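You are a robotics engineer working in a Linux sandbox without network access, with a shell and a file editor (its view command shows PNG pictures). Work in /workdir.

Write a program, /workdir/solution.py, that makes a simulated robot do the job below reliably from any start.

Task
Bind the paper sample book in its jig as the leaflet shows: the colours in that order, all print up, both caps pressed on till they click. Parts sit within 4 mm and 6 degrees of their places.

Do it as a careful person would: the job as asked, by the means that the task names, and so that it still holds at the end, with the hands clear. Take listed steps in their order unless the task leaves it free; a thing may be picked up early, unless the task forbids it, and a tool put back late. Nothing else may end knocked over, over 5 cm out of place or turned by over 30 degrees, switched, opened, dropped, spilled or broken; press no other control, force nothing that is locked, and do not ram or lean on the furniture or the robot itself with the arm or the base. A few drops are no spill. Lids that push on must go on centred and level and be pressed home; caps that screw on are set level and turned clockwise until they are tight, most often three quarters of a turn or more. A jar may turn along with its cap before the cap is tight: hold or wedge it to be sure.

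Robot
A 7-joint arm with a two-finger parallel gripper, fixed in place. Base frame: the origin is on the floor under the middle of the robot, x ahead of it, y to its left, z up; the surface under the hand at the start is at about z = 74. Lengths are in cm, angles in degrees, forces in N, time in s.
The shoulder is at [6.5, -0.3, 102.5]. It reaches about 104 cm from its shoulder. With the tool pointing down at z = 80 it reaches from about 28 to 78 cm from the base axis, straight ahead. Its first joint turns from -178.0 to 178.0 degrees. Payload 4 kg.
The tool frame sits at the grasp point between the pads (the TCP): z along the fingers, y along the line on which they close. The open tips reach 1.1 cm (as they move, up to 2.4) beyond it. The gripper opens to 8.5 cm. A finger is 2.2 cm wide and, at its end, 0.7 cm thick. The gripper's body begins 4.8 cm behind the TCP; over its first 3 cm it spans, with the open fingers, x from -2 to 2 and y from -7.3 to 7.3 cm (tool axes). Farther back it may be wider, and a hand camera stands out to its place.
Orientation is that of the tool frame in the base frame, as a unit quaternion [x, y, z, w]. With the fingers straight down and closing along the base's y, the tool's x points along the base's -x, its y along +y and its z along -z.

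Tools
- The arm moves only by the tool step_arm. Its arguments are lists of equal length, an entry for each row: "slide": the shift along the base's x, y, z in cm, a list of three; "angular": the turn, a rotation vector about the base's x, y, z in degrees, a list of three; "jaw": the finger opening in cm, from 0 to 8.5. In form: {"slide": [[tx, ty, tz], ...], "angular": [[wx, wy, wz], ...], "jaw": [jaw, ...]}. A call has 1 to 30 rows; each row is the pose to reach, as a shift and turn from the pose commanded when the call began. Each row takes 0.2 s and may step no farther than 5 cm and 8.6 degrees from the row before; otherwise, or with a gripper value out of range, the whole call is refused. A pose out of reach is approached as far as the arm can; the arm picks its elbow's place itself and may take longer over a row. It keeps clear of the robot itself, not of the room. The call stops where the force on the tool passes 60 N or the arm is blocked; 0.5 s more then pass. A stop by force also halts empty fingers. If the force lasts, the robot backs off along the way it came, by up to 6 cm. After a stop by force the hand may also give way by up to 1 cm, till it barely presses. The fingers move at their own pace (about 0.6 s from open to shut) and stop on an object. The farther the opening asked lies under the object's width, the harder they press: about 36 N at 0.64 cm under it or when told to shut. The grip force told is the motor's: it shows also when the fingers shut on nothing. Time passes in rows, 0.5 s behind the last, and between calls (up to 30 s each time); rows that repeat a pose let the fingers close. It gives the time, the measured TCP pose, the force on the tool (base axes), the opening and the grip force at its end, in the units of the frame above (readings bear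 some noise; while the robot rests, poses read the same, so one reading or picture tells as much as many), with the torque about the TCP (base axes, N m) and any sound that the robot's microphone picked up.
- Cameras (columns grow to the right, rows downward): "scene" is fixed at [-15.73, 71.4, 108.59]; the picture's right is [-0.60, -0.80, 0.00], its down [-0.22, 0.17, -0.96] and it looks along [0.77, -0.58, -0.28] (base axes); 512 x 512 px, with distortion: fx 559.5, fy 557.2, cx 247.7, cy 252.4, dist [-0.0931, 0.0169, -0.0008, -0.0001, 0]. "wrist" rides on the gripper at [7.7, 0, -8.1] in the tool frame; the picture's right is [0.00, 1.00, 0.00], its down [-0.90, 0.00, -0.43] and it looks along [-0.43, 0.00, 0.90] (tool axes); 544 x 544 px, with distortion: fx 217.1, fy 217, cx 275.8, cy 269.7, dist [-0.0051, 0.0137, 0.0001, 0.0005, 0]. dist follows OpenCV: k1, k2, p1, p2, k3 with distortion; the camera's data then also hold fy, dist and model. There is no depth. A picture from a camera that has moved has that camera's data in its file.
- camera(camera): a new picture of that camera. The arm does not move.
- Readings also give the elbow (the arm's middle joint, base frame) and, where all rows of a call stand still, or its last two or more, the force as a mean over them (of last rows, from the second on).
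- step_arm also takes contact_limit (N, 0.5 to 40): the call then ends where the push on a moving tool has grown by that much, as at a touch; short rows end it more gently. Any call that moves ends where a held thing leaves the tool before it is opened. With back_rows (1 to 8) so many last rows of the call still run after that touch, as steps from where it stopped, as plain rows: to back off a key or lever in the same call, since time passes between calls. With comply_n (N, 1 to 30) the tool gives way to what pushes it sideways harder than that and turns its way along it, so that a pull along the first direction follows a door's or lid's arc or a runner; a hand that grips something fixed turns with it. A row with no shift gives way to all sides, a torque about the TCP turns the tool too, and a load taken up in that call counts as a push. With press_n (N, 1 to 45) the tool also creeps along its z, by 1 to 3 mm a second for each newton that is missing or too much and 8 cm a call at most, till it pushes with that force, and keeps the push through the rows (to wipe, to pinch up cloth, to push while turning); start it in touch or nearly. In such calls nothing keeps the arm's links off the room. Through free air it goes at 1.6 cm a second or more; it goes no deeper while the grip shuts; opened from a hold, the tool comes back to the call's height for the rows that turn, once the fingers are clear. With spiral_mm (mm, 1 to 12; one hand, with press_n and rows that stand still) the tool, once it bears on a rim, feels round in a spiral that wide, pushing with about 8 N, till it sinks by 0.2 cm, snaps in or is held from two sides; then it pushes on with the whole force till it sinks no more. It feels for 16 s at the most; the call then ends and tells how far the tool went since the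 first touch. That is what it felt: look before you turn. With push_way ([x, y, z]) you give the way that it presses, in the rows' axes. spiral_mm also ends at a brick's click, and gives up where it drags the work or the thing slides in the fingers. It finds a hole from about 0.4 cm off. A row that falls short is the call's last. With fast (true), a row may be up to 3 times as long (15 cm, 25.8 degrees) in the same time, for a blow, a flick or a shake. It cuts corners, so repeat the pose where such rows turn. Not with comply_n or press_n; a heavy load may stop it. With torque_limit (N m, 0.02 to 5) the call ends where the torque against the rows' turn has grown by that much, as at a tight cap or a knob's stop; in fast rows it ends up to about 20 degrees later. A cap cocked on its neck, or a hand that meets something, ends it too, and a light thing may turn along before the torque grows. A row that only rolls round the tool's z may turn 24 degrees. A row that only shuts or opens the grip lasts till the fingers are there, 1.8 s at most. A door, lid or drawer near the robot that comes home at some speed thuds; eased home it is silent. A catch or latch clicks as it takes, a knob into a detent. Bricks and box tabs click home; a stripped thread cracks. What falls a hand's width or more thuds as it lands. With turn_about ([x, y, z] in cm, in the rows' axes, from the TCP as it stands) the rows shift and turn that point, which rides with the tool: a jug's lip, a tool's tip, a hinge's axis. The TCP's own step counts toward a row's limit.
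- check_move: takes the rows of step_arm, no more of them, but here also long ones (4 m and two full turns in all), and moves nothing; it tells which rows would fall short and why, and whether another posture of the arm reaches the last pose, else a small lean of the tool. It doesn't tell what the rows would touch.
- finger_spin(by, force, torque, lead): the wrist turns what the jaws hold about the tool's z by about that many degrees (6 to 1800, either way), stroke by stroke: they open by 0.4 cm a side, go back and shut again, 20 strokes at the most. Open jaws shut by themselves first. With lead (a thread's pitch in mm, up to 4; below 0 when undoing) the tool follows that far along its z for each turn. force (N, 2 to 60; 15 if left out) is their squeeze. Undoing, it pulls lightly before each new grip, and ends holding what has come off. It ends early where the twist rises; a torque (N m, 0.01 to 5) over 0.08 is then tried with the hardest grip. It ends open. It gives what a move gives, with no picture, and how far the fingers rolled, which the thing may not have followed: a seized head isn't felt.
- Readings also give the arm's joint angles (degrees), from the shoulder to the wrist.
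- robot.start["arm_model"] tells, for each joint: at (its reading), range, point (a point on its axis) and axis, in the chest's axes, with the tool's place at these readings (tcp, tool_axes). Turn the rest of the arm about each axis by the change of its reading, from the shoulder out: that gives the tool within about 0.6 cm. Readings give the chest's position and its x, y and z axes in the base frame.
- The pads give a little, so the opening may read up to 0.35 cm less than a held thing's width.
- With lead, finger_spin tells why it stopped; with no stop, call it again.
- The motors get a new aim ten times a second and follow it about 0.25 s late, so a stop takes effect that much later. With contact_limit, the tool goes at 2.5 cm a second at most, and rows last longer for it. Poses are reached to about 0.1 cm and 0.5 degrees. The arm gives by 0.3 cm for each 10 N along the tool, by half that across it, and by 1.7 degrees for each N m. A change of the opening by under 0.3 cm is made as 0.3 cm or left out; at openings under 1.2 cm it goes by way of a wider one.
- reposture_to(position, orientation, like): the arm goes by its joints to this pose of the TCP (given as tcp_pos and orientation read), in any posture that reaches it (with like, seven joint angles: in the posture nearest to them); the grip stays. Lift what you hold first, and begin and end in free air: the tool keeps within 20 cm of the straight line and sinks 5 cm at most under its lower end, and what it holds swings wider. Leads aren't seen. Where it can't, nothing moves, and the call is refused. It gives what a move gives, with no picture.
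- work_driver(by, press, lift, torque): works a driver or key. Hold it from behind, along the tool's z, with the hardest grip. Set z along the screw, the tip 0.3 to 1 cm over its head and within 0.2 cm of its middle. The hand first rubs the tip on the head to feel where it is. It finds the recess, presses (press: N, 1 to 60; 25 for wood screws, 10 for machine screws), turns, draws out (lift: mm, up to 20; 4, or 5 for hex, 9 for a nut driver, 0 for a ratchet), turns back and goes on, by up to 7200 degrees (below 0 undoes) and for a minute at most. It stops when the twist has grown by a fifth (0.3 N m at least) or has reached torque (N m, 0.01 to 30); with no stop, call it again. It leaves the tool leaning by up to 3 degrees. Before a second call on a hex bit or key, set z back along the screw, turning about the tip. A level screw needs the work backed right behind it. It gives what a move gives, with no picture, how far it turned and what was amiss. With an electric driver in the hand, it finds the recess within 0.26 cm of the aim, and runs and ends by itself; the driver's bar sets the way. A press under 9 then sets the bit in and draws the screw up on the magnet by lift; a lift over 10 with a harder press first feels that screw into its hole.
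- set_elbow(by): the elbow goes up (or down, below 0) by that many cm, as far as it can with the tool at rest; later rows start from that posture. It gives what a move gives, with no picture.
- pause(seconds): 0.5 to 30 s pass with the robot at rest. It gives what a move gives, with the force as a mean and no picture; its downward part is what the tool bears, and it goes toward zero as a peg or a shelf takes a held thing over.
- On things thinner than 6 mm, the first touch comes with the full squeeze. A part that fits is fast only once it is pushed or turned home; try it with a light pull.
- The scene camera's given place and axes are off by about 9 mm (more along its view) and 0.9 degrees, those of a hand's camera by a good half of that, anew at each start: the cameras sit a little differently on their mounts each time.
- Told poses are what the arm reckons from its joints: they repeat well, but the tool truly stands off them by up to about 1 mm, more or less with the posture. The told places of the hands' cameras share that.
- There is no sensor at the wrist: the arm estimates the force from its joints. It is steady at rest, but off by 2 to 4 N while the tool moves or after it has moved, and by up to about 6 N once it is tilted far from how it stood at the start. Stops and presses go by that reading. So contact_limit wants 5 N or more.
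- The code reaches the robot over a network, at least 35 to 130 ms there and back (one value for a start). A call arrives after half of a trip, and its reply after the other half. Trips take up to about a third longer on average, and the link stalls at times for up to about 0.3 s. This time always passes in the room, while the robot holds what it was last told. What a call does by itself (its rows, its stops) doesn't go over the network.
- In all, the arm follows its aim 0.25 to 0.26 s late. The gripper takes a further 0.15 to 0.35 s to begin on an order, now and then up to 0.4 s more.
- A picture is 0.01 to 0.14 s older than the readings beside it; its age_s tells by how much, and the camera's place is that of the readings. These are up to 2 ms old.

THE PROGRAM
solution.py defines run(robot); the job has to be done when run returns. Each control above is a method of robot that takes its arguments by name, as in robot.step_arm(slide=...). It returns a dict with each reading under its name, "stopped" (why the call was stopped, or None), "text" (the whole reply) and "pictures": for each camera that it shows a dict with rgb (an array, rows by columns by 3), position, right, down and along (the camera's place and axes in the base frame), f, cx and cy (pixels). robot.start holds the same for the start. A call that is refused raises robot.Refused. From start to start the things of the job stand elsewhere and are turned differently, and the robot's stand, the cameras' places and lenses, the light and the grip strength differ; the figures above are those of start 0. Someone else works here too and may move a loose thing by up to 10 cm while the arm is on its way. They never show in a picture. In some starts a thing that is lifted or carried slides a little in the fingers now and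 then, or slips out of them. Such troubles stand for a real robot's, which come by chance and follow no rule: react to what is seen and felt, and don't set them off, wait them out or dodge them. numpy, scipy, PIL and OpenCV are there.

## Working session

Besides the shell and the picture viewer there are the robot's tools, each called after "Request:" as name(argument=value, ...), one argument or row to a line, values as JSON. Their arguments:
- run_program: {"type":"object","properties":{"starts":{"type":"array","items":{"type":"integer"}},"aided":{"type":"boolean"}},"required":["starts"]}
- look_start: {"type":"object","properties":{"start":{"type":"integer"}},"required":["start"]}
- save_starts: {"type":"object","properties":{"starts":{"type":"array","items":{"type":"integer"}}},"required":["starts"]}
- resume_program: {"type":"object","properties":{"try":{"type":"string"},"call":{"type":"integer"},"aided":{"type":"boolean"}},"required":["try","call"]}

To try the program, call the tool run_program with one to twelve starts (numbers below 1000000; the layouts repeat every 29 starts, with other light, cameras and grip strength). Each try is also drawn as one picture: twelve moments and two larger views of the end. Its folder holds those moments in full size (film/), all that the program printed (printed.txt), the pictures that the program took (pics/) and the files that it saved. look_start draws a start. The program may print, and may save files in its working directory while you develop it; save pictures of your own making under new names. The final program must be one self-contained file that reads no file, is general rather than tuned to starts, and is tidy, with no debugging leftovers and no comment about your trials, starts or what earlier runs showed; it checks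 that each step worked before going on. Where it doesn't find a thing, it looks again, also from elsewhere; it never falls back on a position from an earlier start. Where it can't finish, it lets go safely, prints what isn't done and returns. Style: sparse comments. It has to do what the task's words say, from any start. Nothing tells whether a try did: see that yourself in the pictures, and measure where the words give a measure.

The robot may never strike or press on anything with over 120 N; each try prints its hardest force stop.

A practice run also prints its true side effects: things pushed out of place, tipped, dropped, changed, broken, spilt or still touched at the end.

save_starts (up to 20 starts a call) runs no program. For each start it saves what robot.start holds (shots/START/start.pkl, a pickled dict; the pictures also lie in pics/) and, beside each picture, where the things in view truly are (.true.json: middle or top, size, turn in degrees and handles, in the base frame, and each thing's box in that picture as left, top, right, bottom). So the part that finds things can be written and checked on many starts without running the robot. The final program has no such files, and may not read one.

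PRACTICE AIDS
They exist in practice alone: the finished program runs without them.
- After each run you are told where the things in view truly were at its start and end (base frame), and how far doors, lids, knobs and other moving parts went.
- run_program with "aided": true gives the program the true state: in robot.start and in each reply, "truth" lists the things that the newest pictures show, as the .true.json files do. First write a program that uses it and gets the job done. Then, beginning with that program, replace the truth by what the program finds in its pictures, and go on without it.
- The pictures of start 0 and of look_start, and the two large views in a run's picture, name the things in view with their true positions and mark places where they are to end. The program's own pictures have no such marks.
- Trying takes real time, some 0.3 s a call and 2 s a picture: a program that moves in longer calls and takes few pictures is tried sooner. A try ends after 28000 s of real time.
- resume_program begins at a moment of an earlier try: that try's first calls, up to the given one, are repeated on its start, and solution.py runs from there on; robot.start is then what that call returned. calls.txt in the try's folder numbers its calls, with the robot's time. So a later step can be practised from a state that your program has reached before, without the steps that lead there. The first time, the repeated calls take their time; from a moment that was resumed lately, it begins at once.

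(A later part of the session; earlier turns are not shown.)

View /tmp/v3.png

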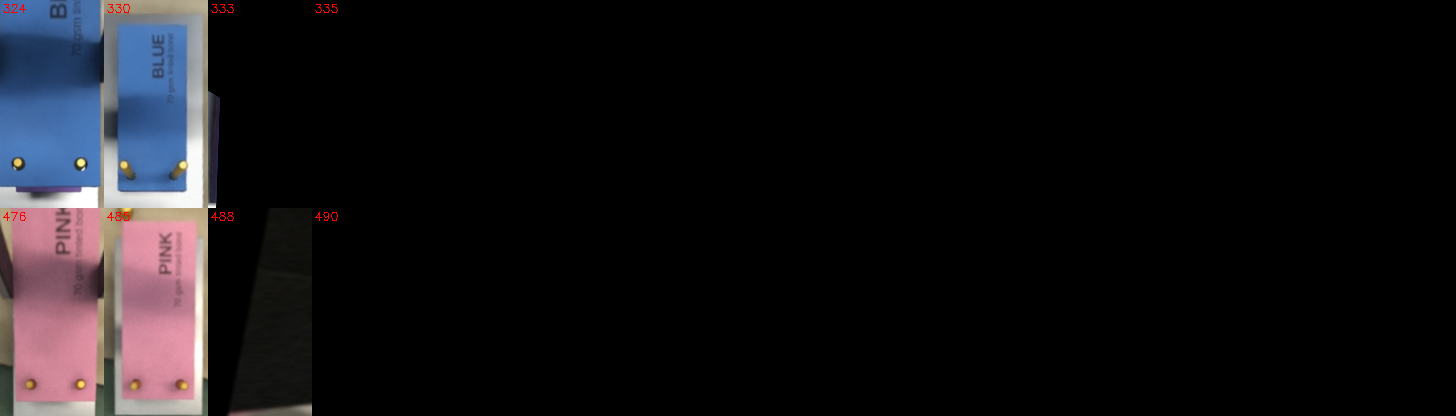

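```bash
cd /workdir && cat src/h_job.py
```

```text
def tilt_for(held):
    """The tool's tilt that stands the held part's z axis upright."""
    axis = held[1][:, 2]
    return np.degrees(np.arctan2(axis[0], -axis[2]))


def rings(*radii):
    """Level offsets to try one after another, the nearest first."""
    return [np.zeros(3)] + [r * heading(yaw) for n, r in enumerate(radii) for yaw in range(0, 360, 60 // (n + 1))]


class Binder:
    def __init__(self, robot):
        self.arm = Arm(robot)
        self.bench = Bench(self.arm)
        self.part = self.last_held = self.held = self.taken_at = self.last_grip = None
        self.bad_grips = []

    # Handling that all parts share. held is the pose of the part in the tool frame.

    def bad_record(self, tool):
        """How often a grip much like this one has led to trouble."""
        return sum(gap(p, tool[0]) < 3 and np.trace(R.T @ tool[1]) > 2.7 for p, R in self.bad_grips)

    def choose(self, part, options, usable=None):
        """The cheapest of the (cost, tool pose) options that is clear and in reach, and the opening for it."""
        ways = [(0, 0.5, part.openings[0]), (1, 0.3, part.openings[1]), (3, 0.1, part.openings[1])]
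        ways += [(9, -0.15, part.openings[1])] * part.in_hand
        ways = [(*way, hand_points(way[2], part.width)) for way in ways]
        options = [(cost + 1.5 * self.bad_record(tool), tool, np.linalg.norm(self.arm.wrist(*tool)) - REACH)
                   for cost, tool in options]
        options = [(cost + 2 * max(stretch + 1.3, 0) + way[0], tool, way)
                   for cost, tool, stretch in options if stretch < 0.5 for way in ways]
        for _, tool, (_, margin, opening, hand) in cheapest_first(options):
            above = self.arm.drawn_in(at_height(tool[0], self.bench.safe_z + 1), tool[1]), tool[1]
            if (self.bench.free(tool, hand, margin, but=part)
                    and all(self.arm.reaches(*pose) for pose in (tool, raised(tool, 1.5), above))
                    and (usable is None or usable(compose(inverse(tool), part.pose)))):
                return tool, opening
        return None

    def pick(self, part, plan):
        """Takes the part as plan() says, looking at it again on the way down."""
        arm, bench = self.arm, self.bench
        for _ in range(3):
            choice, before = plan(), part.pose
            if not choice:
                raise Trouble('there is no way to grip it')
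            self.last_grip, grip = choice[0], part.firm(compose(inverse(before), choice[0]))
            way = before[1][:, 2] if isinstance(part, Leaf) else UP
            arm.travel(choice[0][0] + 7 * way, choice[0][1], bench.safe_z, jaw=choice[1])
            self.confirm(part, (6, 3, 1.5))
            if gap(before[0], part.pose[0]) < 0.4:
                break
        clearance = way * (4 if isinstance(part, Post) else 2.5)
        p, R = compose(part.pose, grip)
        arm.move(p + clearance, R)
        self.confirm(part, (3, 1.5))
        p, R = compose(part.pose, grip)
        arm.move(p + clearance, R)
        arm.move(p, pace=0.5, contact_limit=8)
        if (arm.pose[0] - p) @ way > 0.25:
            bench.obstacles += [(Plate(0.5, 0.5, 0), (spot(arm.pose, 0, y, tip_reach(arm.opening)), np.eye(3)))
                                for y in (-arm.opening / 2 - 0.35, arm.opening / 2 + 0.35)]
            raise Trouble('something is in the way of the fingers')
        arm.grip(part.squeeze)
        if abs(arm.opening - part.width) > 0.4:
            arm.grip(choice[1])
            raise Trouble('the fingers missed it')
        self.part, self.taken_at, part.in_hand = part, part.pose, True
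        self.held = part.gripped(compose(inverse(arm.pose), part.pose))
        arm.rise(arm.p[2] + 2, pace=1)

    def confirm(self, part, spans):
        """Measures the part in a new picture."""
        view = self.bench.look()
        if isinstance(part, Cap) and view.hides(circle(part.pose[0], view.R, 0.5)[0]).any():
            return
        pose, share = part.fit([view], part.pose, part.sway, spans)
        if share < part.least_share:
            starts = [(part.pose[0] + offset, part.pose[1]) for offset in rings(0.4)]
            pose, share = best_of(part.fit([view], start, part.sway, spans) for start in starts)
        print('confirm', part.name, pose[0], pose[0] - part.pose[0], turn_of(pose[1] @ part.pose[1].T), round(share, 2))
        if share < part.least_share:
            raise Trouble('it is not where it was')
        part.pose = pose
        if isinstance(part, Leaf) and part.tint is None:
            part.tint, part.contrast = tint_of(view, pose), print_contrast(view, pose)

    def watch_held(self, view=None):
        """Measures how the part sits in the fingers."""
        part, view = self.part, view or self.bench.look()
        if abs(self.arm.opening - part.width) > 0.4:
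            raise Slipped('it slipped out of the fingers')
        pivot = spot(view.tool, z=tip_reach(part.width) - 0.7), turn([0, 0, tool_yaw(view.tool[1])])
        local = compose(inverse(pivot), compose(view.tool, self.held))

        def refit(ahead, down, pitch):
            start = compose(pivot, compose((np.array([ahead, 0, -down]), turn([0, pitch, 0])), local))
            return part.fit([view], start, part.play, (4, 3, 2, 1.5, 1.5), frame=pivot)

        pose, share = refit(0, 0, 0)
        if share < 0.8 and part.slides:
            best = best_of(refit(*slide) for slide in part.slides)
            print('  searched', round(share, 2), round(best[1], 2))
            pose, share = best if best[1] > share + 0.08 else (pose, share)
        held = compose(inverse(view.tool), pose)
        print('held', part.name, held[0], held[0] - self.held[0], turn_of(held[1] @ self.held[1].T), round(share, 2))
        if share > 0.45:
            self.held = held

    def carry(self, tool, spare=0.0):
        """Travels to the tool pose, high enough for all of the held part to pass over the posts."""
        corners = self.held[0] + self.part.corners @ self.held[1].T
        hang = max(-(corners @ R[2]).min() for R in (self.arm.R, tool[1]))
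        self.arm.travel(*tool, max(self.bench.safe_z, self.bench.tip_z + hang + 2) + spare)

    def feel_height(self, point, yaw, rest):
        """Learns how deep the part sits in the fingers by standing it on the point; its origin is then rest higher."""
        arm = self.arm
        arm.move(*self.upright_at(point + (rest + 1.4) * UP, yaw))
        if not arm.touch(arm.p[2] - 2.4):
            raise Trouble('it meets nothing beneath it')
        print('felt', compose(arm.pose, self.held)[0] - point - rest * UP)
        self.held = self.held[0] + (point[2] + rest - compose(arm.pose, self.held)[0][2]) * arm.pose[1][2], self.held[1]
        arm.rise(arm.p[2] + 0.3)

    def tool_for(self, pose):
        return compose(pose, inverse(self.held))

    def upright_at(self, point, yaw):
        """The tool pose that stands the held part upright with its origin at the point."""
        return grip_at(point, tool_axes(yaw, tilt_for(self.held)), self.held[0])

    def stances(self, held, point):
        """(cost, tool pose) for the yaws at which the hand may stand a part upright at the point."""
        if not -40 < tilt_for(held) < 66:
            return []
        azimuth, spare = self.arm.azimuth(point), 0.2 if self.part else 1
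        options = [(abs(swing) / 120, grip_at(point, tool_axes(azimuth + swing, tilt_for(held)), held[0]))
                   for swing in range(-165, 181, 15)]
        return [(cost, tool) for cost, tool in options if self.arm.within(*raised(tool, 3), spare)]

    def clear_of_tray(self, tool, part):
        return raised(tool, max(self.bench.tray_z + 0.1 - fingertip_z(tool, part.width), 0))

    def let_go(self):
        part, self.last_held, self.part = self.part, self.part, None
        part.pose, part.in_hand = compose(self.arm.pose, self.held), False

    def release(self, opening):
        self.let_go()
        self.arm.grip(opening)
        self.arm.rise(self.arm.p[2] + 3, pace=1)

    def set_down(self, choice):
        """Sets the held post or cap down at the chosen tool pose and looks how it has come to lie."""
        arm, part = self.arm, self.part
        if not choice:
            raise Trouble('there is no place to set it down')
        self.carry(raised(choice[0], 1.5))
        arm.touch(choice[0][0][2] - 0.4)
        self.release(choice[1])
        self.bench.locate(part)

    def push_down(self, points, yaws, part, lowest):
        """Brings the shut fingertips down on one of the points until they meet something. Tells at what height."""
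        arm, hand = self.arm, hand_points(0, 0)
        options = [(abs(wrap(yaw - arm.azimuth(point))) / 120 + tilt / 5 + gap(point, points[0]), point,
                    grip_at(point, tool_axes(yaw, tilt), pad_middle(tilt, 0, 0)))
                   for point, yaw, tilt in product(points, yaws, (0, 10, 20))]
        options = [(cost + 10 * (not self.bench.free(tool, hand, 0.1, but=part)), point, tool)
                   for cost, point, tool in options if arm.reaches(*raised(tool, 1.5))]
        if not options:
            raise Trouble('there is no way to press on it')
        _, point, tool = min(options, key=lambda option: option[0])
        arm.travel(*raised(tool, 1.5), self.bench.safe_z + 0.6, jaw=0)
        arm.touch(tool[0][2] + lowest - point[2], pace=0.3, force=10)
        return point[2] + arm.pose[0][2] - tool[0][2]

    def drag(self, part):
        """Draws a part that the fingers cannot get round towards open ground, with their tips on its top."""
        arm, bench = self.arm, self.bench
        ground, outward = min(bench.ground(part.pose[0]), bench.tray_z), heading(arm.azimuth(part.pose[0]))
        low, high = part.corners[0] - 1.2, part.corners[-1] + 1.2
        around = [at_height(spot(part.pose, *(low + (high - low) * shares)), ground + 0.5)
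                  for shares in product(np.linspace(0, 1, 4), repeat=3)]

        def crowding(way):
            places = [p + reach * way for p in around for reach in (1.5, 3, 5)]
            steps = np.mean([bench.ground(p) != ground for p in places])
            things = np.mean([not bench.free(level(p), np.zeros((1, 3)), 0, but=part) for p in places])
            return 0.05 * way @ outward + 3 * steps + things

        way = min((heading(yaw) for yaw in range(0, 360, 30)), key=crowding)
        normal = part.pose[1][:, 2] if isinstance(part, Leaf) else UP
        fall = np.clip(0.8 * normal @ way / normal[2], 0, 0.4)
        self.push_down([part.top + ahead * way for ahead in (0, 0.4)], range(0, 360, 30), part, ground)
        for stroke in range(3 if isinstance(part, Leaf) else 1):
            if stroke:
                arm.rise(arm.p[2] + 0.6)
                arm.touch(arm.p[2] - 3, force=8)
            arm.move(arm.p - 0.25 * UP)
            arm.move(arm.p + 1.8 * (way - fall * UP * (not stroke)), pace=0.4)
        arm.rise(bench.safe_z, pace=1.5)
        bench.locate(part)

    def free_up(self, part, plan):
        for _ in range(3):
            if not plan():
                self.drag(part)

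    # Posts

    def post_stance(self, post, held, number):
        bench = self.bench
        line = yaw_of(bench.socket(0) - bench.socket(1))
        return self.choose(post, [(cost + 20 * (abs(np.cos(np.radians(tool_yaw(tool[1]) - line))) > 0.75), tool)
                                  for cost, tool in self.stances(held, bench.socket(number) - SOCKET_DEPTH * UP)])

    def post_parking(self, post, plan):
        """A tool pose that lays the held post on a free patch of the tray, from where plan() can take it."""
        arm, bench, held = self.arm, self.bench, self.held
        tilt = min(wrap(tilt_for(held) + np.array([93, -93])), key=abs)
        body = held[0] + np.outer(np.linspace(0, POST_LENGTH, 9), held[1][:, 2])
        places, options = on_plate(bench.tray, np.linspace(-35, 35, 29), np.linspace(-12.5, 12.5, 11)), []
        for p, swing in product(places, range(0, 360, 30)):
            tool = grip_at(p + (HEAD_RADIUS + 0.1) * UP, tool_axes(arm.azimuth(p) + swing, tilt), held[0])
            cost = angle_between(tool[1] @ held[1][:, 2], -heading(arm.azimuth(p))) / 40
            cost += abs(gap(p, arm.kinematics.shoulder) - 64) / 8
            if (cost < 4 and arm.within(*tool) and covers(TRAY, bench.tray, spot(tool, *body[-1]), -2.5)
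                    and bench.free(raised(tool, -0.2), body, 2, but=post)):
                options.append((cost, tool))
        for _, tool in cheapest_first(options)[:100]:
            choice, post.pose = self.choose(post, [(0, self.clear_of_tray(tool, post))]), compose(tool, held)
            if choice and plan():
                return choice
        return None

    def set_post(self, post):
        arm, bench, number = self.arm, self.bench, self.bench.posts.index(post)

        def plan():
            return self.choose(post, post.grips(arm.azimuth(post.pose[0]), (62, 55, 69, -30, -37)),
                               lambda held: self.post_stance(post, held, number))

        def any_grip():
            return self.choose(post, post.grips(arm.azimuth(post.pose[0]), (0, 15, 30, -15, 45, -30, 58)))

        if not post.standing:
            self.free_up(post, any_grip)
        if not post.standing and not plan():
            self.pick(post, any_grip)
            self.set_down(self.post_parking(post, plan))
        self.pick(post, plan)
        choice = self.post_stance(post, self.held, number)
        if not choice:
            raise Trouble('there is no way to stand the post in its socket')
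        yaw, opening = tool_yaw(choice[0][1]), choice[1]
        beside = min((spot(bench.jig, HOLE_X + x, HOLES[number, 1]) for x in (-2, 2)), key=lambda p: p @ heading(yaw))
        self.carry(self.upright_at(beside + 2 * UP, yaw))
        view = bench.look()
        self.watch_held(view)
        bench.track_jig([view])
        self.feel_height(beside, yaw, 0)
        view = bench.look()
        self.watch_held(view)
        bench.track_jig([view])
        for offset in rings(0.09, 0.18):
            tool = self.upright_at(bench.socket(number) + offset + 0.25 * UP, yaw)
            arm.rise(tool[0][2])
            arm.settle(*tool, self.held[0])
            arm.touch(tool[0][2] - SOCKET_DEPTH - 0.7, pace=0.15)
            print('insert', offset, arm.pose[0][2] - tool[0][2] + 0.25)
            if arm.pose[0][2] < tool[0][2] - SOCKET_DEPTH - 0.05:
                break
        else:
            raise Trouble('the post does not go into its socket')
        self.release(opening)
        bench.check_sockets(bench.locate_jig())
        if not post.fitted:
            raise Trouble('the post does not stand in its socket')

    def track_tips(self, view, radius=0.35):
        """Measures where the posts' tips are. Tells which of them showed."""
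        found = [find_tip(view, tip, radius) for tip in self.bench.tips]
        for post, tip in zip(self.bench.posts, found):
            if tip is not None:
< truncated lines 291-361 >
..., leaf.gripped(held), flip))

        flip = flip and bool(plan())
        self.free_up(leaf, plan)
        self.pick(leaf, plan)
        self.watch_held()
        choice = self.leaf_parking(leaf, self.held, flip)
        if not choice:
            raise Trouble(f'there is no place to lay the {leaf.name} leaf down')
        pose = compose(choice[0], self.held)
        self.carry(self.tool_for(raised(pose, 2)), spare=2.5)
        self.watch_held()
        self.arm.move(*self.tool_for(raised(pose, 1)))
        self.arm.touch(self.arm.p[2] - 1.6)
        self.release(choice[1])
        leaf.pose = raised(pose, -0.1)
        if pose[0][2] > self.bench.tray_z + RAIL.height + leaf.plate.height + 0.4:
            self.bench.locate(leaf)

    def thread(self, leaf):
        """Brings the held leaf over the posts and down to the book."""
        arm, bench = self.arm, self.bench
        entered = bench.tip_z - leaf.plate.height - 0.1

        def lower(z, offset, **options):
            now = spot(compose(arm.pose, self.held), HOLE_X)[2] - leaf.plate.height
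            p, R = self.tool_for(self.over_posts(leaf, now))
            arm.settle(p + offset, R, spot(self.held, HOLE_X))
            arm.touch(arm.p[2] + z - now, **options)
            print('lower', z, offset, arm.pose[0][2] - (p[2] + z - now))
            return arm.pose[0][2] < p[2] + z - now + 0.15

        for attempt, offset in enumerate([np.zeros(3)] + rings(0.1)):
            pose = self.over_posts(leaf, bench.tip_z + 1.5)
            tool = self.tool_for((spot(pose, -2.4), pose[1]))
            if attempt:
                arm.rise(tool[0][2], pace=1)
                arm.move(arm.drawn_in(*tool), tool[1])
            else:
                self.carry(tool)
            view = bench.look()
            self.watch_held(view)
            bench.track_jig([view])
            if not all(self.track_tips(view)) and attempt > 1:
                raise Trouble('the posts are not where they were')
            arm.move(*self.tool_for(self.over_posts(leaf, bench.tip_z + 1.0)))
            arm.move(*self.tool_for(self.over_posts(leaf, bench.tip_z + 0.3)))
            through = lower(entered, offset, pace=0.15)
            view = bench.look()
            self.watch_held(view)
            underside = spot(compose(arm.pose, self.held), HOLE_X)[2] - leaf.plate.height
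            if through and underside < entered + 0.25:
                self.track_tips(view, 0.2)
                break
        else:
            raise Trouble(f'the {leaf.name} leaf does not go over the posts')
        overhang = underside - fingertip_z(arm.pose, leaf.width)
        astray = at_height(bench.jig[0] - self.over_posts(leaf, 0)[0], 0)
        for offset in [astray * min(1, 0.08 / np.linalg.norm(astray))] + rings(0.08):
            if lower(bench.book_z + max(overhang, 0) + 0.05, offset, pace=0.5, force=8):
                break
        self.release(leaf.openings[0])

    def hang(self, leaf, views):
        """How far above its place the leaf's holes are on the posts, or None if it is not on them."""
        bench = self.bench
        flat, fits = self.over_posts(leaf, bench.book_z), []
        for lift in np.arange(0, bench.tip_z - bench.book_z, 0.6):
            for pitch in {0, min(np.degrees(lift / 12.3), 12)}:
                R = flat[1] @ turn([0, -pitch, 0])
                start = spot(flat, HOLE_X, 0, lift) - HOLE_X * R[:, 0], R
                fits.append(leaf.fit(views, start, (0.1, 0.1, 0.3, 1, 3, 2), (3, 1.5)))
        pose, share = max(fits, key=lambda found: found[1] + 0.1 * (found is fits[0]))
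        print('hang', leaf.name, np.round([f[1] for f in fits], 2), spot(pose, HOLE_X) - spot(flat, HOLE_X), turn_of(pose[1] @ flat[1].T))
        uppermost = [leaf] + [other for other in bench.leaves if other.fitted][-1:]
        shown = [min(uppermost, key=lambda other: tint_distance(tint, other.tint))
                 for view in views for tint in border_tints(view, pose)]
        print('  shown', shown.count(leaf), len(shown))
        return spot(pose, HOLE_X)[2] - flat[0][2] if share > 0.64 and shown.count(leaf) > 0.84 * len(shown) else None

    def seat(self, leaf):
        """Makes sure that the leaf lies flat on the book, and pushes it down where it hangs on the posts."""
        arm, bench = self.arm, self.bench
        leaf.pose = self.over_posts(leaf, bench.book_z)
        arm.rise(bench.safe_z)
        lift = self.hang(leaf, [bench.look()])
        if lift is None:
            raise Trouble(f'the {leaf.name} leaf is not on the posts')
        if lift > 0.3:
            yaw, top = yaw_of(leaf.pose[1][:, 0]), leaf.pose[0][2]
            by_the_holes = at_height(spot(leaf.pose, HOLE_X - 1.8), bench.tip_z)
            reached = self.push_down([by_the_holes], (yaw, yaw + 180), leaf, top - 0.5)
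            print('pushed', reached - top)
            arm.rise(bench.safe_z, pace=1)
            if reached > top + 0.3:
                raise Trouble(f'the {leaf.name} leaf does not go down the posts')
        leaf.fitted = True

    # Caps

    def cap_stance(self, cap, held, number):
        post = self.bench.posts[number]
        options = self.stances(held, at_height(post.pose[0], self.bench.tip_z + 0.05))
        pose, post.pose = post.pose, None
        choice = self.choose(cap, options)
        post.pose = pose
        return choice

    def cap_parking(self, cap, held, leans):
        """A tool pose that sets the held cap down between two rails, its axis at one of the leans from upright."""
        arm, bench = self.arm, self.bench
        by_its_ends = abs(held[1][1, 2]) > 0.7
        tilts = [0] if by_its_ends else [tilt for tilt in wrap(tilt_for(held) + np.array(leans)) if -40 < tilt < 65]
        options = []
        for tilt, (p, R), swing in product(tilts, bench.slots, range(0, 360, 45)):
            yaw, azimuth = yaw_of(R[:, 0]) + swing, arm.azimuth(p)
            tool = grip_at(at_height(p, bench.tray_z + CAP_RADIUS - 0.1), tool_axes(yaw, tilt), held[0])
            dome_outward = max(tool[1] @ held[1][:, 2] @ heading(azimuth), 0)
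            cost = abs(gap(p, arm.kinematics.shoulder) - 55) / 10 + abs(wrap(yaw - azimuth)) / 90 + 2 * dome_outward
            options.append((cost, self.clear_of_tray(tool, cap)))
        return self.choose(cap, options)

    def restage_cap(self, cap):
        """Turns the cap a quarter towards upright or, where the hand cannot, takes it to a better place."""
        def plan():
            grips = cap.grips(self.arm.azimuth(cap.pose[0]), tilts, any_way)
            return self.choose(cap, grips, lambda held: self.cap_parking(cap, held, leans))

        lean = 90 * round(angle_between(cap.pose[1][:, 2], UP) / 90)
        tilts, leans, any_way = (55, -35, 60, -30), (lean - 90, 90 - lean), False
        if not lean or not plan():
            tilts, leans, any_way = (0, 12, 24, 36, 48, 60, -15, -30), (lean, -lean), True
        if plan():
            self.pick(cap, plan)
            self.set_down(self.cap_parking(cap, self.held, leans))
        else:
            self.drag(cap)

    def fit_cap(self, cap):
        arm, number = self.arm, self.bench.caps.index(cap)

        def plan():
            return self.choose(cap, cap.grips(arm.azimuth(cap.pose[0]), (0, 12, 24, 36, 48)),
                               lambda held: self.cap_stance(cap, held, number))

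        if not self.on_post(cap):
            for _ in range(5):
                if cap.upright and plan():
                    break
                self.restage_cap(cap)
            self.pick(cap, plan)
            arm.clicked = False
            self.put_on(cap, number)
        self.press_home(cap)

    def on_post(self, cap):
        """Whether the cap, last seen at its post, sits on it."""
        tip = self.bench.tips[self.bench.caps.index(cap)]
        return np.linalg.norm(cap.pose[0] - tip) < 0.8

    def put_on(self, cap, number):
        """Slips the held cap over the end of the post and lets go of it."""
        arm, bench = self.arm, self.bench
        choice = self.cap_stance(cap, self.held, number)
        if not choice:
            raise Trouble('there is no way to bring the cap to its post')
        yaw, opening = tool_yaw(choice[0][1]), choice[1]
        tip = bench.tips[number]
        self.carry(self.upright_at(tip + 2.2 * UP - 1.2 * heading(yaw), yaw), spare=0.5)
        (seen, _), share = fit_pose([bench.look()], stub_outline, (tip - 0.2 * UP, np.eye(3)),
                                    (0.15, 0.15, 1e-3, 1e-2, 1e-2, 1e-2), (4, 2, 1.5), channel=by_hue_first)
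        print('stub', seen - tip, share)
        tip = at_height(seen, tip[2]) if share > 0.5 else tip
        other = bench.tips[1 - number]
        aside = max((tip + 0.6 * heading(yaw + side) for side in (-90, 90)), key=lambda p: gap(p, other))
        self.feel_height(aside, yaw, CAP_HEIGHT / 2)
        self.watch_held()
        for offset in [np.zeros(3)] + rings(0.12, 0.24):
            tool = self.upright_at(tip + offset + (CAP_HEIGHT / 2 + 0.3) * UP, yaw)
            arm.rise(tool[0][2])
            arm.settle(*tool, self.held[0])
            arm.touch(arm.p[2] - 1.4, pace=0.15, force=9)
            print('cap on', compose(arm.pose, self.held)[0] - tip)
            if compose(arm.pose, self.held)[0][2] < bench.tip_z + 0.3:
                break
        else:
            raise Trouble('the cap does not go over the post')
        self.release(opening)
        cap.pose = tip, np.eye(3)
        self.confirm(cap, (4, 2, 1.5))

    def press_home(self, cap):
        arm, bench = self.arm, self.bench
        self.push_down([at_height(cap.pose[0], bench.tip_z + 0.7)], range(0, 360, 30), cap, bench.tip_z)
        print('cap top', arm.pose[0], arm.clicked)
        for force in (20, 30, 40, 40):
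            if not arm.clicked:
                arm.press(force)
                print('pressed', force, arm.clicked, arm.pose[0])
        arm.rise(bench.safe_z + 1, pace=1)
        if not arm.clicked:
            raise Trouble('the cap does not click')
        cap.fitted = True

    # The job

    def square_book(self):
        """Pressing on the caps may shear the pile: takes its top between the fingers and draws it back over the jig."""
        arm, bench, board = self.arm, self.bench, self.bench.leaves[-1]
        for tries_left in (2, 1, 0):
            view = bench.view_of(board.pose[0], 30)
            bench.track_jig([view])
            board.pose, share = fit_plate([view], BOARD, board.pose, LEVEL, (5, 3, 1.5), holes=False)
            home = at_height(bench.jig[0], board.pose[0][2]), bench.jig[1]
            print('square', spot(inverse(home), *board.pose[0]), turn_of(board.pose[1] @ home[1].T), share)
            if share < 0.5:
                raise Trouble('the title board does not show on the book')
            if gap(home[0], board.pose[0]) < (0.18 if tries_left else 0.4):
                return
            tools = (raised(tool, -1) for _, tool in cheapest_first(board.grips((0, 180), (0, 12, 24, 36))))
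            tool = next((tool for tool in tools if arm.reaches(*raised(tool, 4), spare=1)), None)
            if not tool or not tries_left:
                raise Trouble('the book does not sit square in the jig')
            arm.travel(*raised(tool, 4), bench.safe_z + 1, jaw=board.openings[0])
            if not arm.touch(tool[0][2], pace=0.5, force=8):
                arm.grip(board.squeeze)
                arm.settle(*compose(home, compose(inverse(board.pose), tool)), np.zeros(3))
                arm.grip(board.openings[0])
            arm.rise(bench.safe_z + 1, pace=1.5)

    def see_to(self, part):
        if not part.sure:
            self.bench.locate(part)
        {Post: self.set_post, Leaf: self.lay_leaf, Cap: self.fit_cap}[type(part)](part)

    def in_place(self, part, views):
        """The pose of a leaf or cap that was lost from the hand, if it has come to sit on the posts."""
        bench = self.bench
        if part is not self.last_held:
            return None
        if isinstance(part, Leaf):
            lift = self.hang(part, views)
            return None if lift is None else self.over_posts(part, bench.book_z + lift)
        tip = bench.tips[bench.caps.index(part)]
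        pose, share = part.fit(bench.views_of(tip, 15), level(tip), (0.1, 0.1, 0.2, 3, 3, 1e-2), (4, 2, 1.5))
        print('cap in place', pose[0] - tip, share)
        return pose if share > 0.65 else None

    def clear_hand(self):
        """Puts back what the fingers still hold and takes the hand out of the way."""
        arm, part = self.arm, self.part
        with suppress(Trouble):
            if part:
                arm.move(hold=2)
            if part and abs(arm.opening - part.width) < 0.4:
                tool = self.tool_for(self.taken_at)
                self.carry(raised(tool, 2), spare=2.5)
                arm.touch(tool[0][2] - 0.3)
                self.release(part.openings[1])
        if self.part:
            self.let_go()
            arm.grip(part.openings[1])
        elif arm.opening > arm.jaw + 0.3:
            arm.grip(min(arm.opening + 1, 8.5))
        arm.withdraw(self.bench.safe_z + 1)

    def recover(self, part):
        """After a mishap the jig is looked at, and the part has to be found anew unless it sits there."""
        bench = self.bench
        self.clear_hand()
        part.hint, part.pose, part.sure = part.pose or part.hint, None, False
        views = bench.locate_jig()
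        if isinstance(part, Post):
            return bench.check_sockets(views)
        part.pose = self.in_place(part, views)
        part.sure = part.pose is not None
        if part is bench.leaves[0] and not part.sure:
            # Until the first board is on, a post can be knocked out, and the fallen board may hide that.
            bench.locate(part)
            if covers(part.plate, part.pose, bench.tips.mean(0), 5):
                self.restage_leaf(part, flip=False)
                views = bench.locate_jig()
            bench.check_sockets(views)

    def bind(self):
        bench = self.bench
        bench.survey()
        bench.locate_jig()
        failures, troubled = dict.fromkeys(bench.parts, 0), None
        while part := troubled or next((part for part in bench.parts if not part.fitted), None):
            self.last_grip = None
            try:
                if troubled:
                    self.recover(part)
                else:
                    self.see_to(part)
                    print('=== done', part.name)
                troubled = None
            except (Trouble, ValueError) as trouble:
                say(f'{part.name}: {trouble}')
                if self.last_grip and not isinstance(trouble, Slipped):
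                    self.bad_grips.append(self.last_grip)
                failures[part], troubled = failures[part] + 1, part
                if failures[part] == ATTEMPTS:
                    raise
        self.square_book()
        self.arm.withdraw(bench.safe_z + 8)
```

```bash
cd /workdir && cat src/g_bench.py; cat exp/lim.py; cat mkres.py
```

```text
class Bench:
    """What is known about the things on the bench, and the looking that finds it out."""

    def __init__(self, arm):
        self.arm = arm
        self.floor = BENCH_Z
        self.tray = self.jig = None
        self.leaves = [Leaf(name) for name in LEAVES]
        self.posts = [Post('first post'), Post('second post')]
        self.caps = [Cap('first cap'), Cap('second cap')]
        self.parts = self.posts + self.leaves + self.caps
        self.slots, self.holders, self.obstacles = [], [], []

    @property
    def tray_z(self):
        return self.floor + TRAY.height

    @property
    def book_z(self):
        return self.jig[0][2] + sum(leaf.plate.height for leaf in self.leaves if leaf.fitted)

    @property
    def tip_z(self):
        return self.tray_z + JIG.height - SOCKET_DEPTH + POST_LENGTH

    @property
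    def safe_z(self):
        """The height of the TCP at which the fingers pass over everything."""
        return self.tip_z + 4.2

    @property
    def tips(self):
        return np.array([at_height(post.pose[0], self.tip_z) for post in self.posts])

    @property
    def leaflet(self):
        """The strip behind the tray in which the leaflet stands."""
        return spot(self.tray, 0, 36 * np.sign(self.tray[0] @ self.tray[1][:, 1]), LEAFLET_ZONE.height), self.tray[1]

    @property
    def blinds(self):
        """The jig and the book on it, as boxes."""
        if not self.jig:
            return []
        height = self.book_z - self.jig[0][2]
        book = Plate(PAD.length, PAD.width, height), raised(self.jig, height)
        return [(JIG, self.jig)] + [book] * self.leaves[0].fitted

    def look(self):
        return self.arm.look(self.blinds)

    def socket(self, number):
        return spot(self.jig, *HOLES[number])

    def boxes(self, but=None):
        """Everything that stands in the hand's way, as boxes."""
        boxes = [(Plate(400, 400, 1), (self.floor * UP, np.eye(3)))] + self.obstacles
        if self.tray:
            boxes += [(TRAY, self.tray), (LEAFLET_ZONE, self.leaflet)]
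            boxes += [(RAIL, (spot(slot, x), slot[1])) for slot in self.slots for x in (-RAIL_X, RAIL_X)]
            boxes += [(HOLDER, (at_height(p, self.tray_z + HOLDER.height), self.tray[1])) for p in self.holders]
        if self.jig:
            boxes.append((JIG, self.jig))
        for part in self.parts:
            if part.pose and part is not but:
                boxes += part.boxes()
        return boxes

    def free(self, tool, points, margin, but=None):
        """Whether points of the tool frame keep above the boxes, these widened by margin."""
        points = tool[0] + points @ tool[1].T
        points = points[points[:, 2] < self.floor + 30]
        for plate, (p, R) in self.boxes(but):
            x, y, z = ((points - p) @ R).T
            across = np.hypot(x, y) if plate.round else np.abs(y)
            if np.any((np.abs(x) < plate.length / 2 + margin) & (across < plate.width / 2 + margin) & (z < 0.04)):
                return False
        return True

    def ground(self, p):
        if self.jig and covers(JIG, self.jig, p):
            return self.book_z if covers(PAD, self.jig, p) else self.jig[0][2]
        return self.tray_z if covers(TRAY, self.tray, p) else self.floor

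    def about_tray(self, p):
        """Whether p is where a loose part can get to: on or near the tray, short of the leaflet."""
        return (covers(TRAY, self.tray, p, 12) and not covers(LEAFLET_ZONE, self.leaflet, p)
                and -0.5 < p[2] - self.floor < 14)

    def view_of(self, target, distance, swing=0.0, slant=0.0):
        """A picture of the target, slant degrees off the vertical and swung round from the robot's side."""
        arm, hand, options = self.arm, hand_points(8.5, 8.5), []
        around, blinds = circle(target, np.eye(3), 0.7, 8)[0], self.blinds
        for more, aside, farther in product((0, 10, -10, 20, -20, 30, -30, 45, -45, 60),
                                            (0, 20, -20, 40, -40, 70, -70, 110, -110), (0, 3, 7, 14)):
            yaw = arm.azimuth(target) + swing + aside
            camera = target - (distance + farther) * tool_axes(yaw, slant + more)[:, 2]
            cost = abs(more) / 15 + abs(aside) / 30 + abs(swing + aside) / 200 + farther / 4
            cost += 6 * hidden(camera, around, blinds).mean()
            options.append((cost, grip_at(camera, tool_axes(yaw, slant + more + 10), CAMERA_AT)))
        for _, (p, R) in cheapest_first(options):
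            if self.free((p - 1.5 * UP, R), hand, 1.5) and arm.reaches(p, R, spare=0.5):
                arm.travel(p, R, self.safe_z, jaw=8.5)
                return self.look()
        raise Trouble('there is no place to look from')

    def view_facing(self, target, facing, distance, slant):
        """A picture of the target from the side that it faces."""
        swing = wrap(yaw_of(facing) - self.arm.azimuth(target)) if facing[2] < 0.97 else 180
        return self.view_of(target, distance, *((swing, -slant) if abs(swing) < 80 else (wrap(swing + 180), slant)))

    def views_of(self, target, distance):
        return [self.view_of(target, distance, swing, slant) for swing, slant in ((-70, 28), (0, 5), (70, 28))]

    def ring(self, radius, height, tilt, azimuths):
        views = []
        for azimuth in azimuths:
            camera = at_height(self.arm.kinematics.shoulder + radius * heading(azimuth), self.floor + height)
            self.arm.travel(*grip_at(camera, tool_axes(azimuth, tilt), CAMERA_AT), self.safe_z, jaw=8.5)
            views.append(self.look())
        return views

    def sweep(self):
        return self.ring(46, 40, 26, (65, 45, 25, 5, -15)) + self.ring(40, 36, 18, (-5, 20, 45, 70))

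    def far_sweep(self):
        return self.ring(62, 32, 42, (-14, -2, 10, 26, 42, 58))

    def leaves_in(self, view, rough=False):
        rails = self.tray_z + RAIL.height
        ahead = view.p + 1.2 * (view.p[2] - rails) * at_height(view.R[:, 2] + 0.25 * view.tool[1][:, 0], 0)
        return find_leaves(view, at_height(ahead, rails), min(1.1 * (view.p[2] - rails) + 4, 42), rough)

    def survey(self):
        overview = self.sweep()
        self.arm.gains = white_balance(overview)
        for view in overview:
            view.balance(self.arm.gains)
        print('gains', self.arm.gains)
        try:
            views = overview + self.calibrate_camera(overview)
        except Trouble:
            overview += self.ring(44, 30, 22, range(70, -21, -15)) + self.far_sweep()
            views = overview + self.calibrate_camera(overview)
        self.place_leaves(views)
        if not all(leaf.sure for leaf in self.leaves):
            far = self.far_sweep()
            overview, views = overview + far, views + far
            self.place_leaves(views)
        self.place_tray()
        self.jig = self.jig_in(views, 26)
        posts, caps = list(self.posts), list(self.caps)
        for p in self.brass_in(overview, self.tray[0], 56):
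            if posts and has_shaft(views, level(at_height(p, self.tray_z))):
                posts.pop(0).pose = at_height(p, self.tray_z), np.eye(3)
                self.holders.append(p)
            elif caps:
                caps.pop(0).pose = at_height(p, self.ground(p) + CAP_HEIGHT / 2), np.eye(3)

    def calibrate_camera(self, overview):
        """Looks at the nearest leaves from all round and corrects the camera's data. Returns those views."""
        sightings = [self.leaves_in(view, rough=True) for view in overview]
        groups = [agreed([found[name] for found in sightings if name in found]) for name in LEAVES]
        places = [poses[0][0] for poses in groups if len(poses) > 1]
        if not places:
            raise Trouble('no leaves are in sight')
        centre = min(places, key=lambda p: sum(min(gap(p, other), 20) for other in places) + 2 * abs(gap(p, UP) - 56))
        centre = at_height(centre, self.tray_z + RAIL.height + PAD.height)
        aims = ((22, -145, -10), (24, -90, 25), (34, -60, -5), (22, -70, -30), (22, 0, -30),
                (22, 0, 25), (22, 70, -10), (24, 90, 25), (22, 145, -10), (34, 145, -5))
        views = [self.view_of(centre, *aim) for aim in aims]
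        for rough in (True, True, False):
            sightings = [self.leaves_in(view, rough) for view in overview + views]
            self.arm.lens, rails = calibrate(overview + views, sightings)
        self.floor = rails - RAIL.height - TRAY.height
        return views

    def place_leaves(self, views):
        sightings = [self.leaves_in(view) for view in views]
        for leaf in self.leaves:
            poses = agreed([found[leaf.name] for found in sightings if leaf.name in found])
            if len(poses) > 1:
                showing = [view for view, found in zip(views, sightings)
                           if any(found.get(leaf.name) is pose for pose in poses)]
                middle = min(poses, key=lambda a: sum(gap(a[0], b[0]) for b in poses))
                leaf.pose, leaf.sure = leaf.fit(showing, middle, LEVEL, (3, 1.5))[0], True

    def place_tray(self):
        """The leaves' slots fill the tray from end to end and from side to side."""
        self.slots = [raised(leaf.pose, -leaf.plate.height) for leaf in self.leaves if leaf.pose]
        if not self.slots:
            raise Trouble('the tray is not to be found')
        axes = [R for _, R in self.slots]
        R = min(axes, key=lambda R: sum(angle_between(R[:, 0], other[:, 0]) for other in axes))
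        local = np.array([p for p, _ in self.slots]) @ R
        self.tray = at_height(R @ (local.min(0) + local.max(0)) / 2, self.tray_z), R

    def jig_in(self, views, radius):
        poses = [find_jig(view, self.tray[0] + JIG.height * UP, radius) for view in views]
        return next(iter(agreed([pose for pose in poses if pose])), None)

    def brass_in(self, views, centre, radius):
        """Small brass things on and about the tray, apart from the leaves, the jig and the leaflet."""
        taken = [(leaf.plate, leaf.pose) for leaf in self.leaves if leaf.sure and not leaf.fitted]
        taken += [(JIG, self.jig)] if self.jig and radius > 20 else []
        heights = [self.floor + 0.7, self.tray_z + 0.6]
        if self.jig and radius < 20 and gap(centre, self.jig[0]) < 12:
            heights += [self.jig[0][2] + 0.3, self.book_z + 0.6]
        return [p for _, p in brass_spots(views, centre, radius, heights)
                if self.about_tray(p) and not any(covers(plate, pose, p, 0.4) for plate, pose in taken)]

    def track_jig(self, views, sigma=(0.3, 0.3, 1e-3, 1e-2, 1e-2, 1), span=4):
        """Measures the jig anew and tells whether it showed. A wide search alone may end on the book's edges."""
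        fits = [fit_plate(views, JIG, self.jig, sigma, spans, holes=not self.leaves[0].fitted)
                for spans in ((2, 1.5), (span, span / 2, 1.5))]
        pose, share = best_of(fits)
        print('jig share' if len(views) > 1 else 'jig', pose[0] - self.jig[0], np.round([f[1] for f in fits], 2))
        if share > 0.35:
            self.jig = pose
        return share > 0.35

    def locate_jig(self):
        """Measures the jig from close by, after a search if it is not where it was. Returns the close views."""
        for _ in range(3):
            if self.jig:
                views = self.views_of(at_height(spot(self.jig, 3), self.book_z), 23)
                if self.track_jig(views, (0.5, 0.5, 1e-3 if self.leaves[0].fitted else 0.05, 1e-2, 1e-2, 4), 6):
                    return views
            self.jig = self.jig_in(self.views_of(self.tray[0], 36), 32) or self.jig
        raise Trouble('the jig is not to be found')

    def check_sockets(self, views):
        """Looks which of the sockets hold a post."""
        for number, post in enumerate(self.posts):
            foot = self.socket(number) - SOCKET_DEPTH * UP
            pose, share = fit_pose(views, shaft_outline, level(foot), (0.06, 0.06, 1e-3, 2, 2, 1e-2), (4, 2, 1.5),
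                                   channel=by_hue_first, bloom=0.3)
            print('socket', number, round(share, 2), pose[0] - foot, spot(pose, z=POST_LENGTH) - foot, has_shaft(views, pose))
            upright = gap(foot, pose[0]) < 0.35 and gap(foot, spot(pose, z=POST_LENGTH)) < 0.8
            if share > 0.5 and upright and has_shaft(views, pose):
                post.pose, post.sure, post.fitted = pose, True, True
            elif post.fitted:
                post.sure = post.fitted = False

    def locate(self, part):
        """Finds a part and measures how it lies: first where it was last, then all over the bench."""
        measure = {Leaf: self.measure_leaf, Post: self.measure_post, Cap: self.measure_cap}[type(part)]
        part.hint, part.pose, part.sure = part.pose or part.hint or self.tray, None, False
        for place in self.places_for(part, at_height(part.hint[0], self.ground(part.hint[0]) + 0.6)):
            pose = measure(part, place)
            if pose:
                for twin in self.posts + self.caps:
                    if type(twin) is type(part) and twin.pose and gap(twin.pose[0], pose[0]) < 1.2:
                        still_lies = isinstance(part, Cap) and part.hint[0][2] < self.tray_z + 2
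                        twin.pose, twin.hint = part.hint if still_lies else None, part.hint
                part.pose, part.sure = pose, True
                return
        raise Trouble('it is not to be found')

    def places_for(self, part, last):
        yield last
        if isinstance(part, Leaf):
            for view in self.sweep() + self.far_sweep():
                pose = self.leaves_in(view).get(part.name)
                if pose and self.about_tray(pose[0]):
                    yield pose[0]
            return
        for views, centre, radius in ((lambda: self.views_of(last, 27), last, 18), (self.sweep, self.tray[0], 56)):
            yield from self.unclaimed(self.brass_in(views(), centre, radius))[:4]

    def unclaimed(self, places):
        known = [part.pose[0] for part in self.posts + self.caps if part.pose and part.sure]
        return [p for p in places if all(gap(p, other) > 1.2 for other in known)]

    def measure_leaf(self, leaf, place):
        views = self.views_of(place, 30)
        flat = [level(at_height(place, z + 0.6)) for z in (self.tray_z, self.tray_z + 1.4, self.book_z)]
        pose, share = find_leaf(views, leaf.name, flat, 24)
        if share < 0.75 and leaf.tint is not None:
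            middle = pose[0] if share > 0.4 else place
            slopes = [turn(tilt * heading(yaw)) for tilt in (18, 36, 54, 70) for yaw in range(0, 360, 30)]
            leaning = [(at_height(middle, self.tray_z + 4) + offset * R[:, 2], R)
                       for R in slopes for offset in range(-4, 9, 3)]
            pose, share = best_of([(pose, share), find_leaf(views, leaf.name, leaning, 15)])
        print('leaf share', leaf.name, round(share, 2), pose and pose[0], pose and pose[1][:, 2])
        if share < 0.5 or not self.about_tray(pose[0]):
            return None
        views.append(self.view_facing(pose[0], pose[1][:, 2], 22, 0.8 * angle_between(pose[1][:, 2], UP)))
        starts = [oriented(views, leaf.name, (spot(pose, x, y), pose[1]))[0]
                  for x in np.linspace(-1.5, 1.5, 7) for y in (-0.6, 0, 0.6)]
        pose = best_of(leaf.fit(views, start, (0.5, 0.5, 0.5, 4, 4, 3), (3, 2, 1.5)) for start in starts)[0]
        share = leaf.fit(views[-1:], pose, leaf.sway, (2, 1.5))[1]
        print('verified', round(share, 2), name_leaf(views[-1], pose))
        return pose if share > 0.62 and shows_leaf(views[-1], leaf.name, pose) else None

    def measure_post(self, post, place):
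        views = self.views_of(place + 2 * UP, 22)
        fits = [(None, 0.0)]
        for head in sorted(self.unclaimed(self.brass_in(views, place, 9))[:4], key=lambda p: gap(p, place)):
            socket = self.jig[0][2] - SOCKET_DEPTH if covers(JIG, self.jig, head) else self.ground(head)
            for z in {self.ground(head), socket}:
                fits.append(post.fit(views, level(at_height(head, z)), (0.3, 0.3, 0.03, 1, 1, 1e-2), (5, 3, 2, 1.5)))
            for z in self.tray_z + np.array([-0.4, HEAD_RADIUS, 1.5, 2.2, 3.0]):
                axis = unit(shaft_from(views, at_height(head, z)) - 0.07 * UP)
                pose = at_height(head, z) - 0.3 * axis, frame_along(axis)
                for _ in range(2):
                    pose, share = post.fit(views, pose, (0.5, 0.5, 0.5, 8, 8, 1e-2), (8, 5, 3, 2, 1.5))
                fits.append((pose, share))
            fits = [(pose, share) for pose, share in fits
                    if pose is None or (self.unclaimed([pose[0]]) and (share > 0.7 or has_shaft(views, pose)))]
            if max(share for _, share in fits) > 0.75:
                break
        pose, share = best_of(fits)
        print('post shares', np.round([f[1] for f in fits], 2), pose and pose[0], pose and pose[1][:, 2])
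        if share < 0.5:
            return None
        head, tip, ground = pose[0], spot(pose, z=POST_LENGTH), self.ground(pose[0])
        resting = at_height(head, ground + HEAD_RADIUS + 0.05), at_height(tip, ground + POST_RADIUS)
        if abs(resting[0] - head)[2] < 0.3 and abs(resting[1] - tip)[2] < 0.45:
            pose = resting[0], frame_along(unit(resting[1] - resting[0]))
            pose = post.fit(views, pose, (0.3, 0.3, 0.01, 0.1, 0.1, 3), (3, 2, 1.5), frame=level(pose[0]))[0]
        return pose

    def measure_cap(self, cap, place):
        views = self.views_of(place, 15)
        spots = self.unclaimed(self.brass_in(views, place, 6))
        if not spots:
            return None
        centre = min(spots, key=lambda p: gap(p, place))
        centre = at_height(centre, max(centre[2], self.ground(centre) + CAP_HEIGHT / 2))
        if gap(centre, place) > 2:
            views = self.views_of(centre, 15)
        axes = [UP, -UP] + [heading(yaw) for yaw in range(0, 360, 30)]
        for again in (True, False):
            fits = [cap.fit(views, (centre, frame_along(axis)), (0.4, 0.4, 0.4, 6, 6, 1e-2), (5, 3, 2, 1.5, 1.5))
                    for axis in axes]
            (centre, R), share = best_of(fits)
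            print('cap shares', np.round([f[1] for f in fits], 2), centre, R[:, 2])
            if not (again and 0.5 < share < 0.75):
                break
            views = self.views_of(centre, 15)
        if share < 0.62:
            return None
        lying = abs(R[2, 2]) < 0.7
        axis = unit(at_height(R[:, 2], 0)) if lying else UP
        resting = self.ground(centre) + (CAP_RADIUS if lying else CAP_HEIGHT / 2)
        flat = abs(centre[2] - resting) < 0.4
        pose = (at_height(centre, resting), frame_along(axis)) if flat else (centre, R)
        darkness = [self.bore_darkness(views, pose, end) if lying or end * pose[1][2, 2] > 0 else 0.15
                    for end in (1, -1)]
        if darkness[0] > darkness[1]:
            pose = pose[0], pose[1] @ turn([180, 0, 0])
        sigma = (0.2, 0.2, 0.02, 0.3, 0.3, 6) if flat else (0.2, 0.2, 0.2, 6, 6, 6)
        print('bore', darkness, flat, pose[0], pose[1][:, 2], share)
        return cap.fit(views, pose, sigma, (3, 2, 1.5, 1.5), frame=level(pose[0]))[0]

    def bore_darkness(self, views, pose, end):
        """How much darker than its rim the middle of a cap's end is. Adds a view where none shows it aslant."""
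        centre, facing = spot(pose, z=end * CAP_HEIGHT / 2), end * pose[1][:, 2]

        def aslant(view):
            return 15 < angle_between(view.p - centre, facing) < 69 and not view.hides(centre)

        if not any(map(aslant, views)):
            views.append(self.view_facing(centre, facing, 16, 45))
        return np.mean([bore_contrast(view, centre, pose[1]) for view in filter(aslant, views)] or [0.1])
ATTEMPTS = 2
"""mkres.py run pic 'part name' [exp]: dev solution that resumes an unaided try at the camera call of that picture, in recover(part)."""
import os, sys, pickle, subprocess, io, contextlib
from off import *
run, pic, name = sys.argv[1], int(sys.argv[2]), sys.argv[3]
with contextlib.redirect_stdout(io.StringIO()):
    b = bench(run); b.locate_jig()
b.arm.goto(pic)
call = [int(l.split()[0]) for l in open(f'runs/{run}/calls.txt') if 'camera' in l][b.arm.i]
vs = [view(f, 8.5, b.arm.lens, b.arm.gains) for f in b.arm.fs[:19]]
for l in b.leaves:
    v = min((v for v in vs if S.in_sight(v, l.plate, l.pose)), key=lambda v: np.linalg.norm(v.p - l.pose[0]))
    l.tint, l.contrast = S.tint_of(v, l.pose), 0.5 if l.name == 'black' else 0.12 if l.name == 'grey' else 0.2
for p in b.parts:
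    if p.name == name: p.pose = S.level(np.array(eval(os.environ['AT'])) if 'AT' in os.environ else b.jig[0]); break
    p.fitted = p.sure = True
    if isinstance(p, S.Post): p.pose = S.level(b.socket(b.posts.index(p)) - 0.6 * S.UP)
    elif isinstance(p, S.Leaf): p.pose = (S.at_height(b.jig[0], b.book_z), b.jig[1])
    elif isinstance(p, S.Cap): p.pose = S.level(b.tips[b.caps.index(p)])
v = b.arm.look()
state = dict(gains=b.arm.gains, lens=b.arm.lens, floor=b.floor, tray=b.tray, jig=b.jig, slots=b.slots, holders=b.holders,
             parts=[(p.pose, p.sure, p.fitted) for p in b.parts], tints=[l.tint for l in b.leaves], contrasts=[l.contrast for l in b.leaves],
             last=name, hints=[None] * 14, p=v.tool[0], R=v.tool[1], jaw=8.5)
ins = f'RESUME = {pickle.dumps(state)!r}\n' + f'''
class Done(Exception): pass
def EXPERIMENT(job):
    job.arm.move(hold=1); job.arm.p, job.arm.R = job.arm.pose
    see_to, first = job.see_to, []
    def once(part):
        first.append(part)
        if len(first) == 1: raise Trouble('resumed')
        if first[0].fitted and job.bench.parts.index(part) > job.bench.parts.index(first[0]): raise Done
        see_to(part)
    job.see_to = once
    with suppress(Done): job.bind()
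''' + (open(sys.argv[4]).read() if len(sys.argv) > 4 else '')
open('exp/_r.py', 'w').write(open('exp/full.py').read().replace('#INSERT', ins))
subprocess.run(['./mk.sh', 'exp/_r.py']); print('resume at call', call - 1)
```

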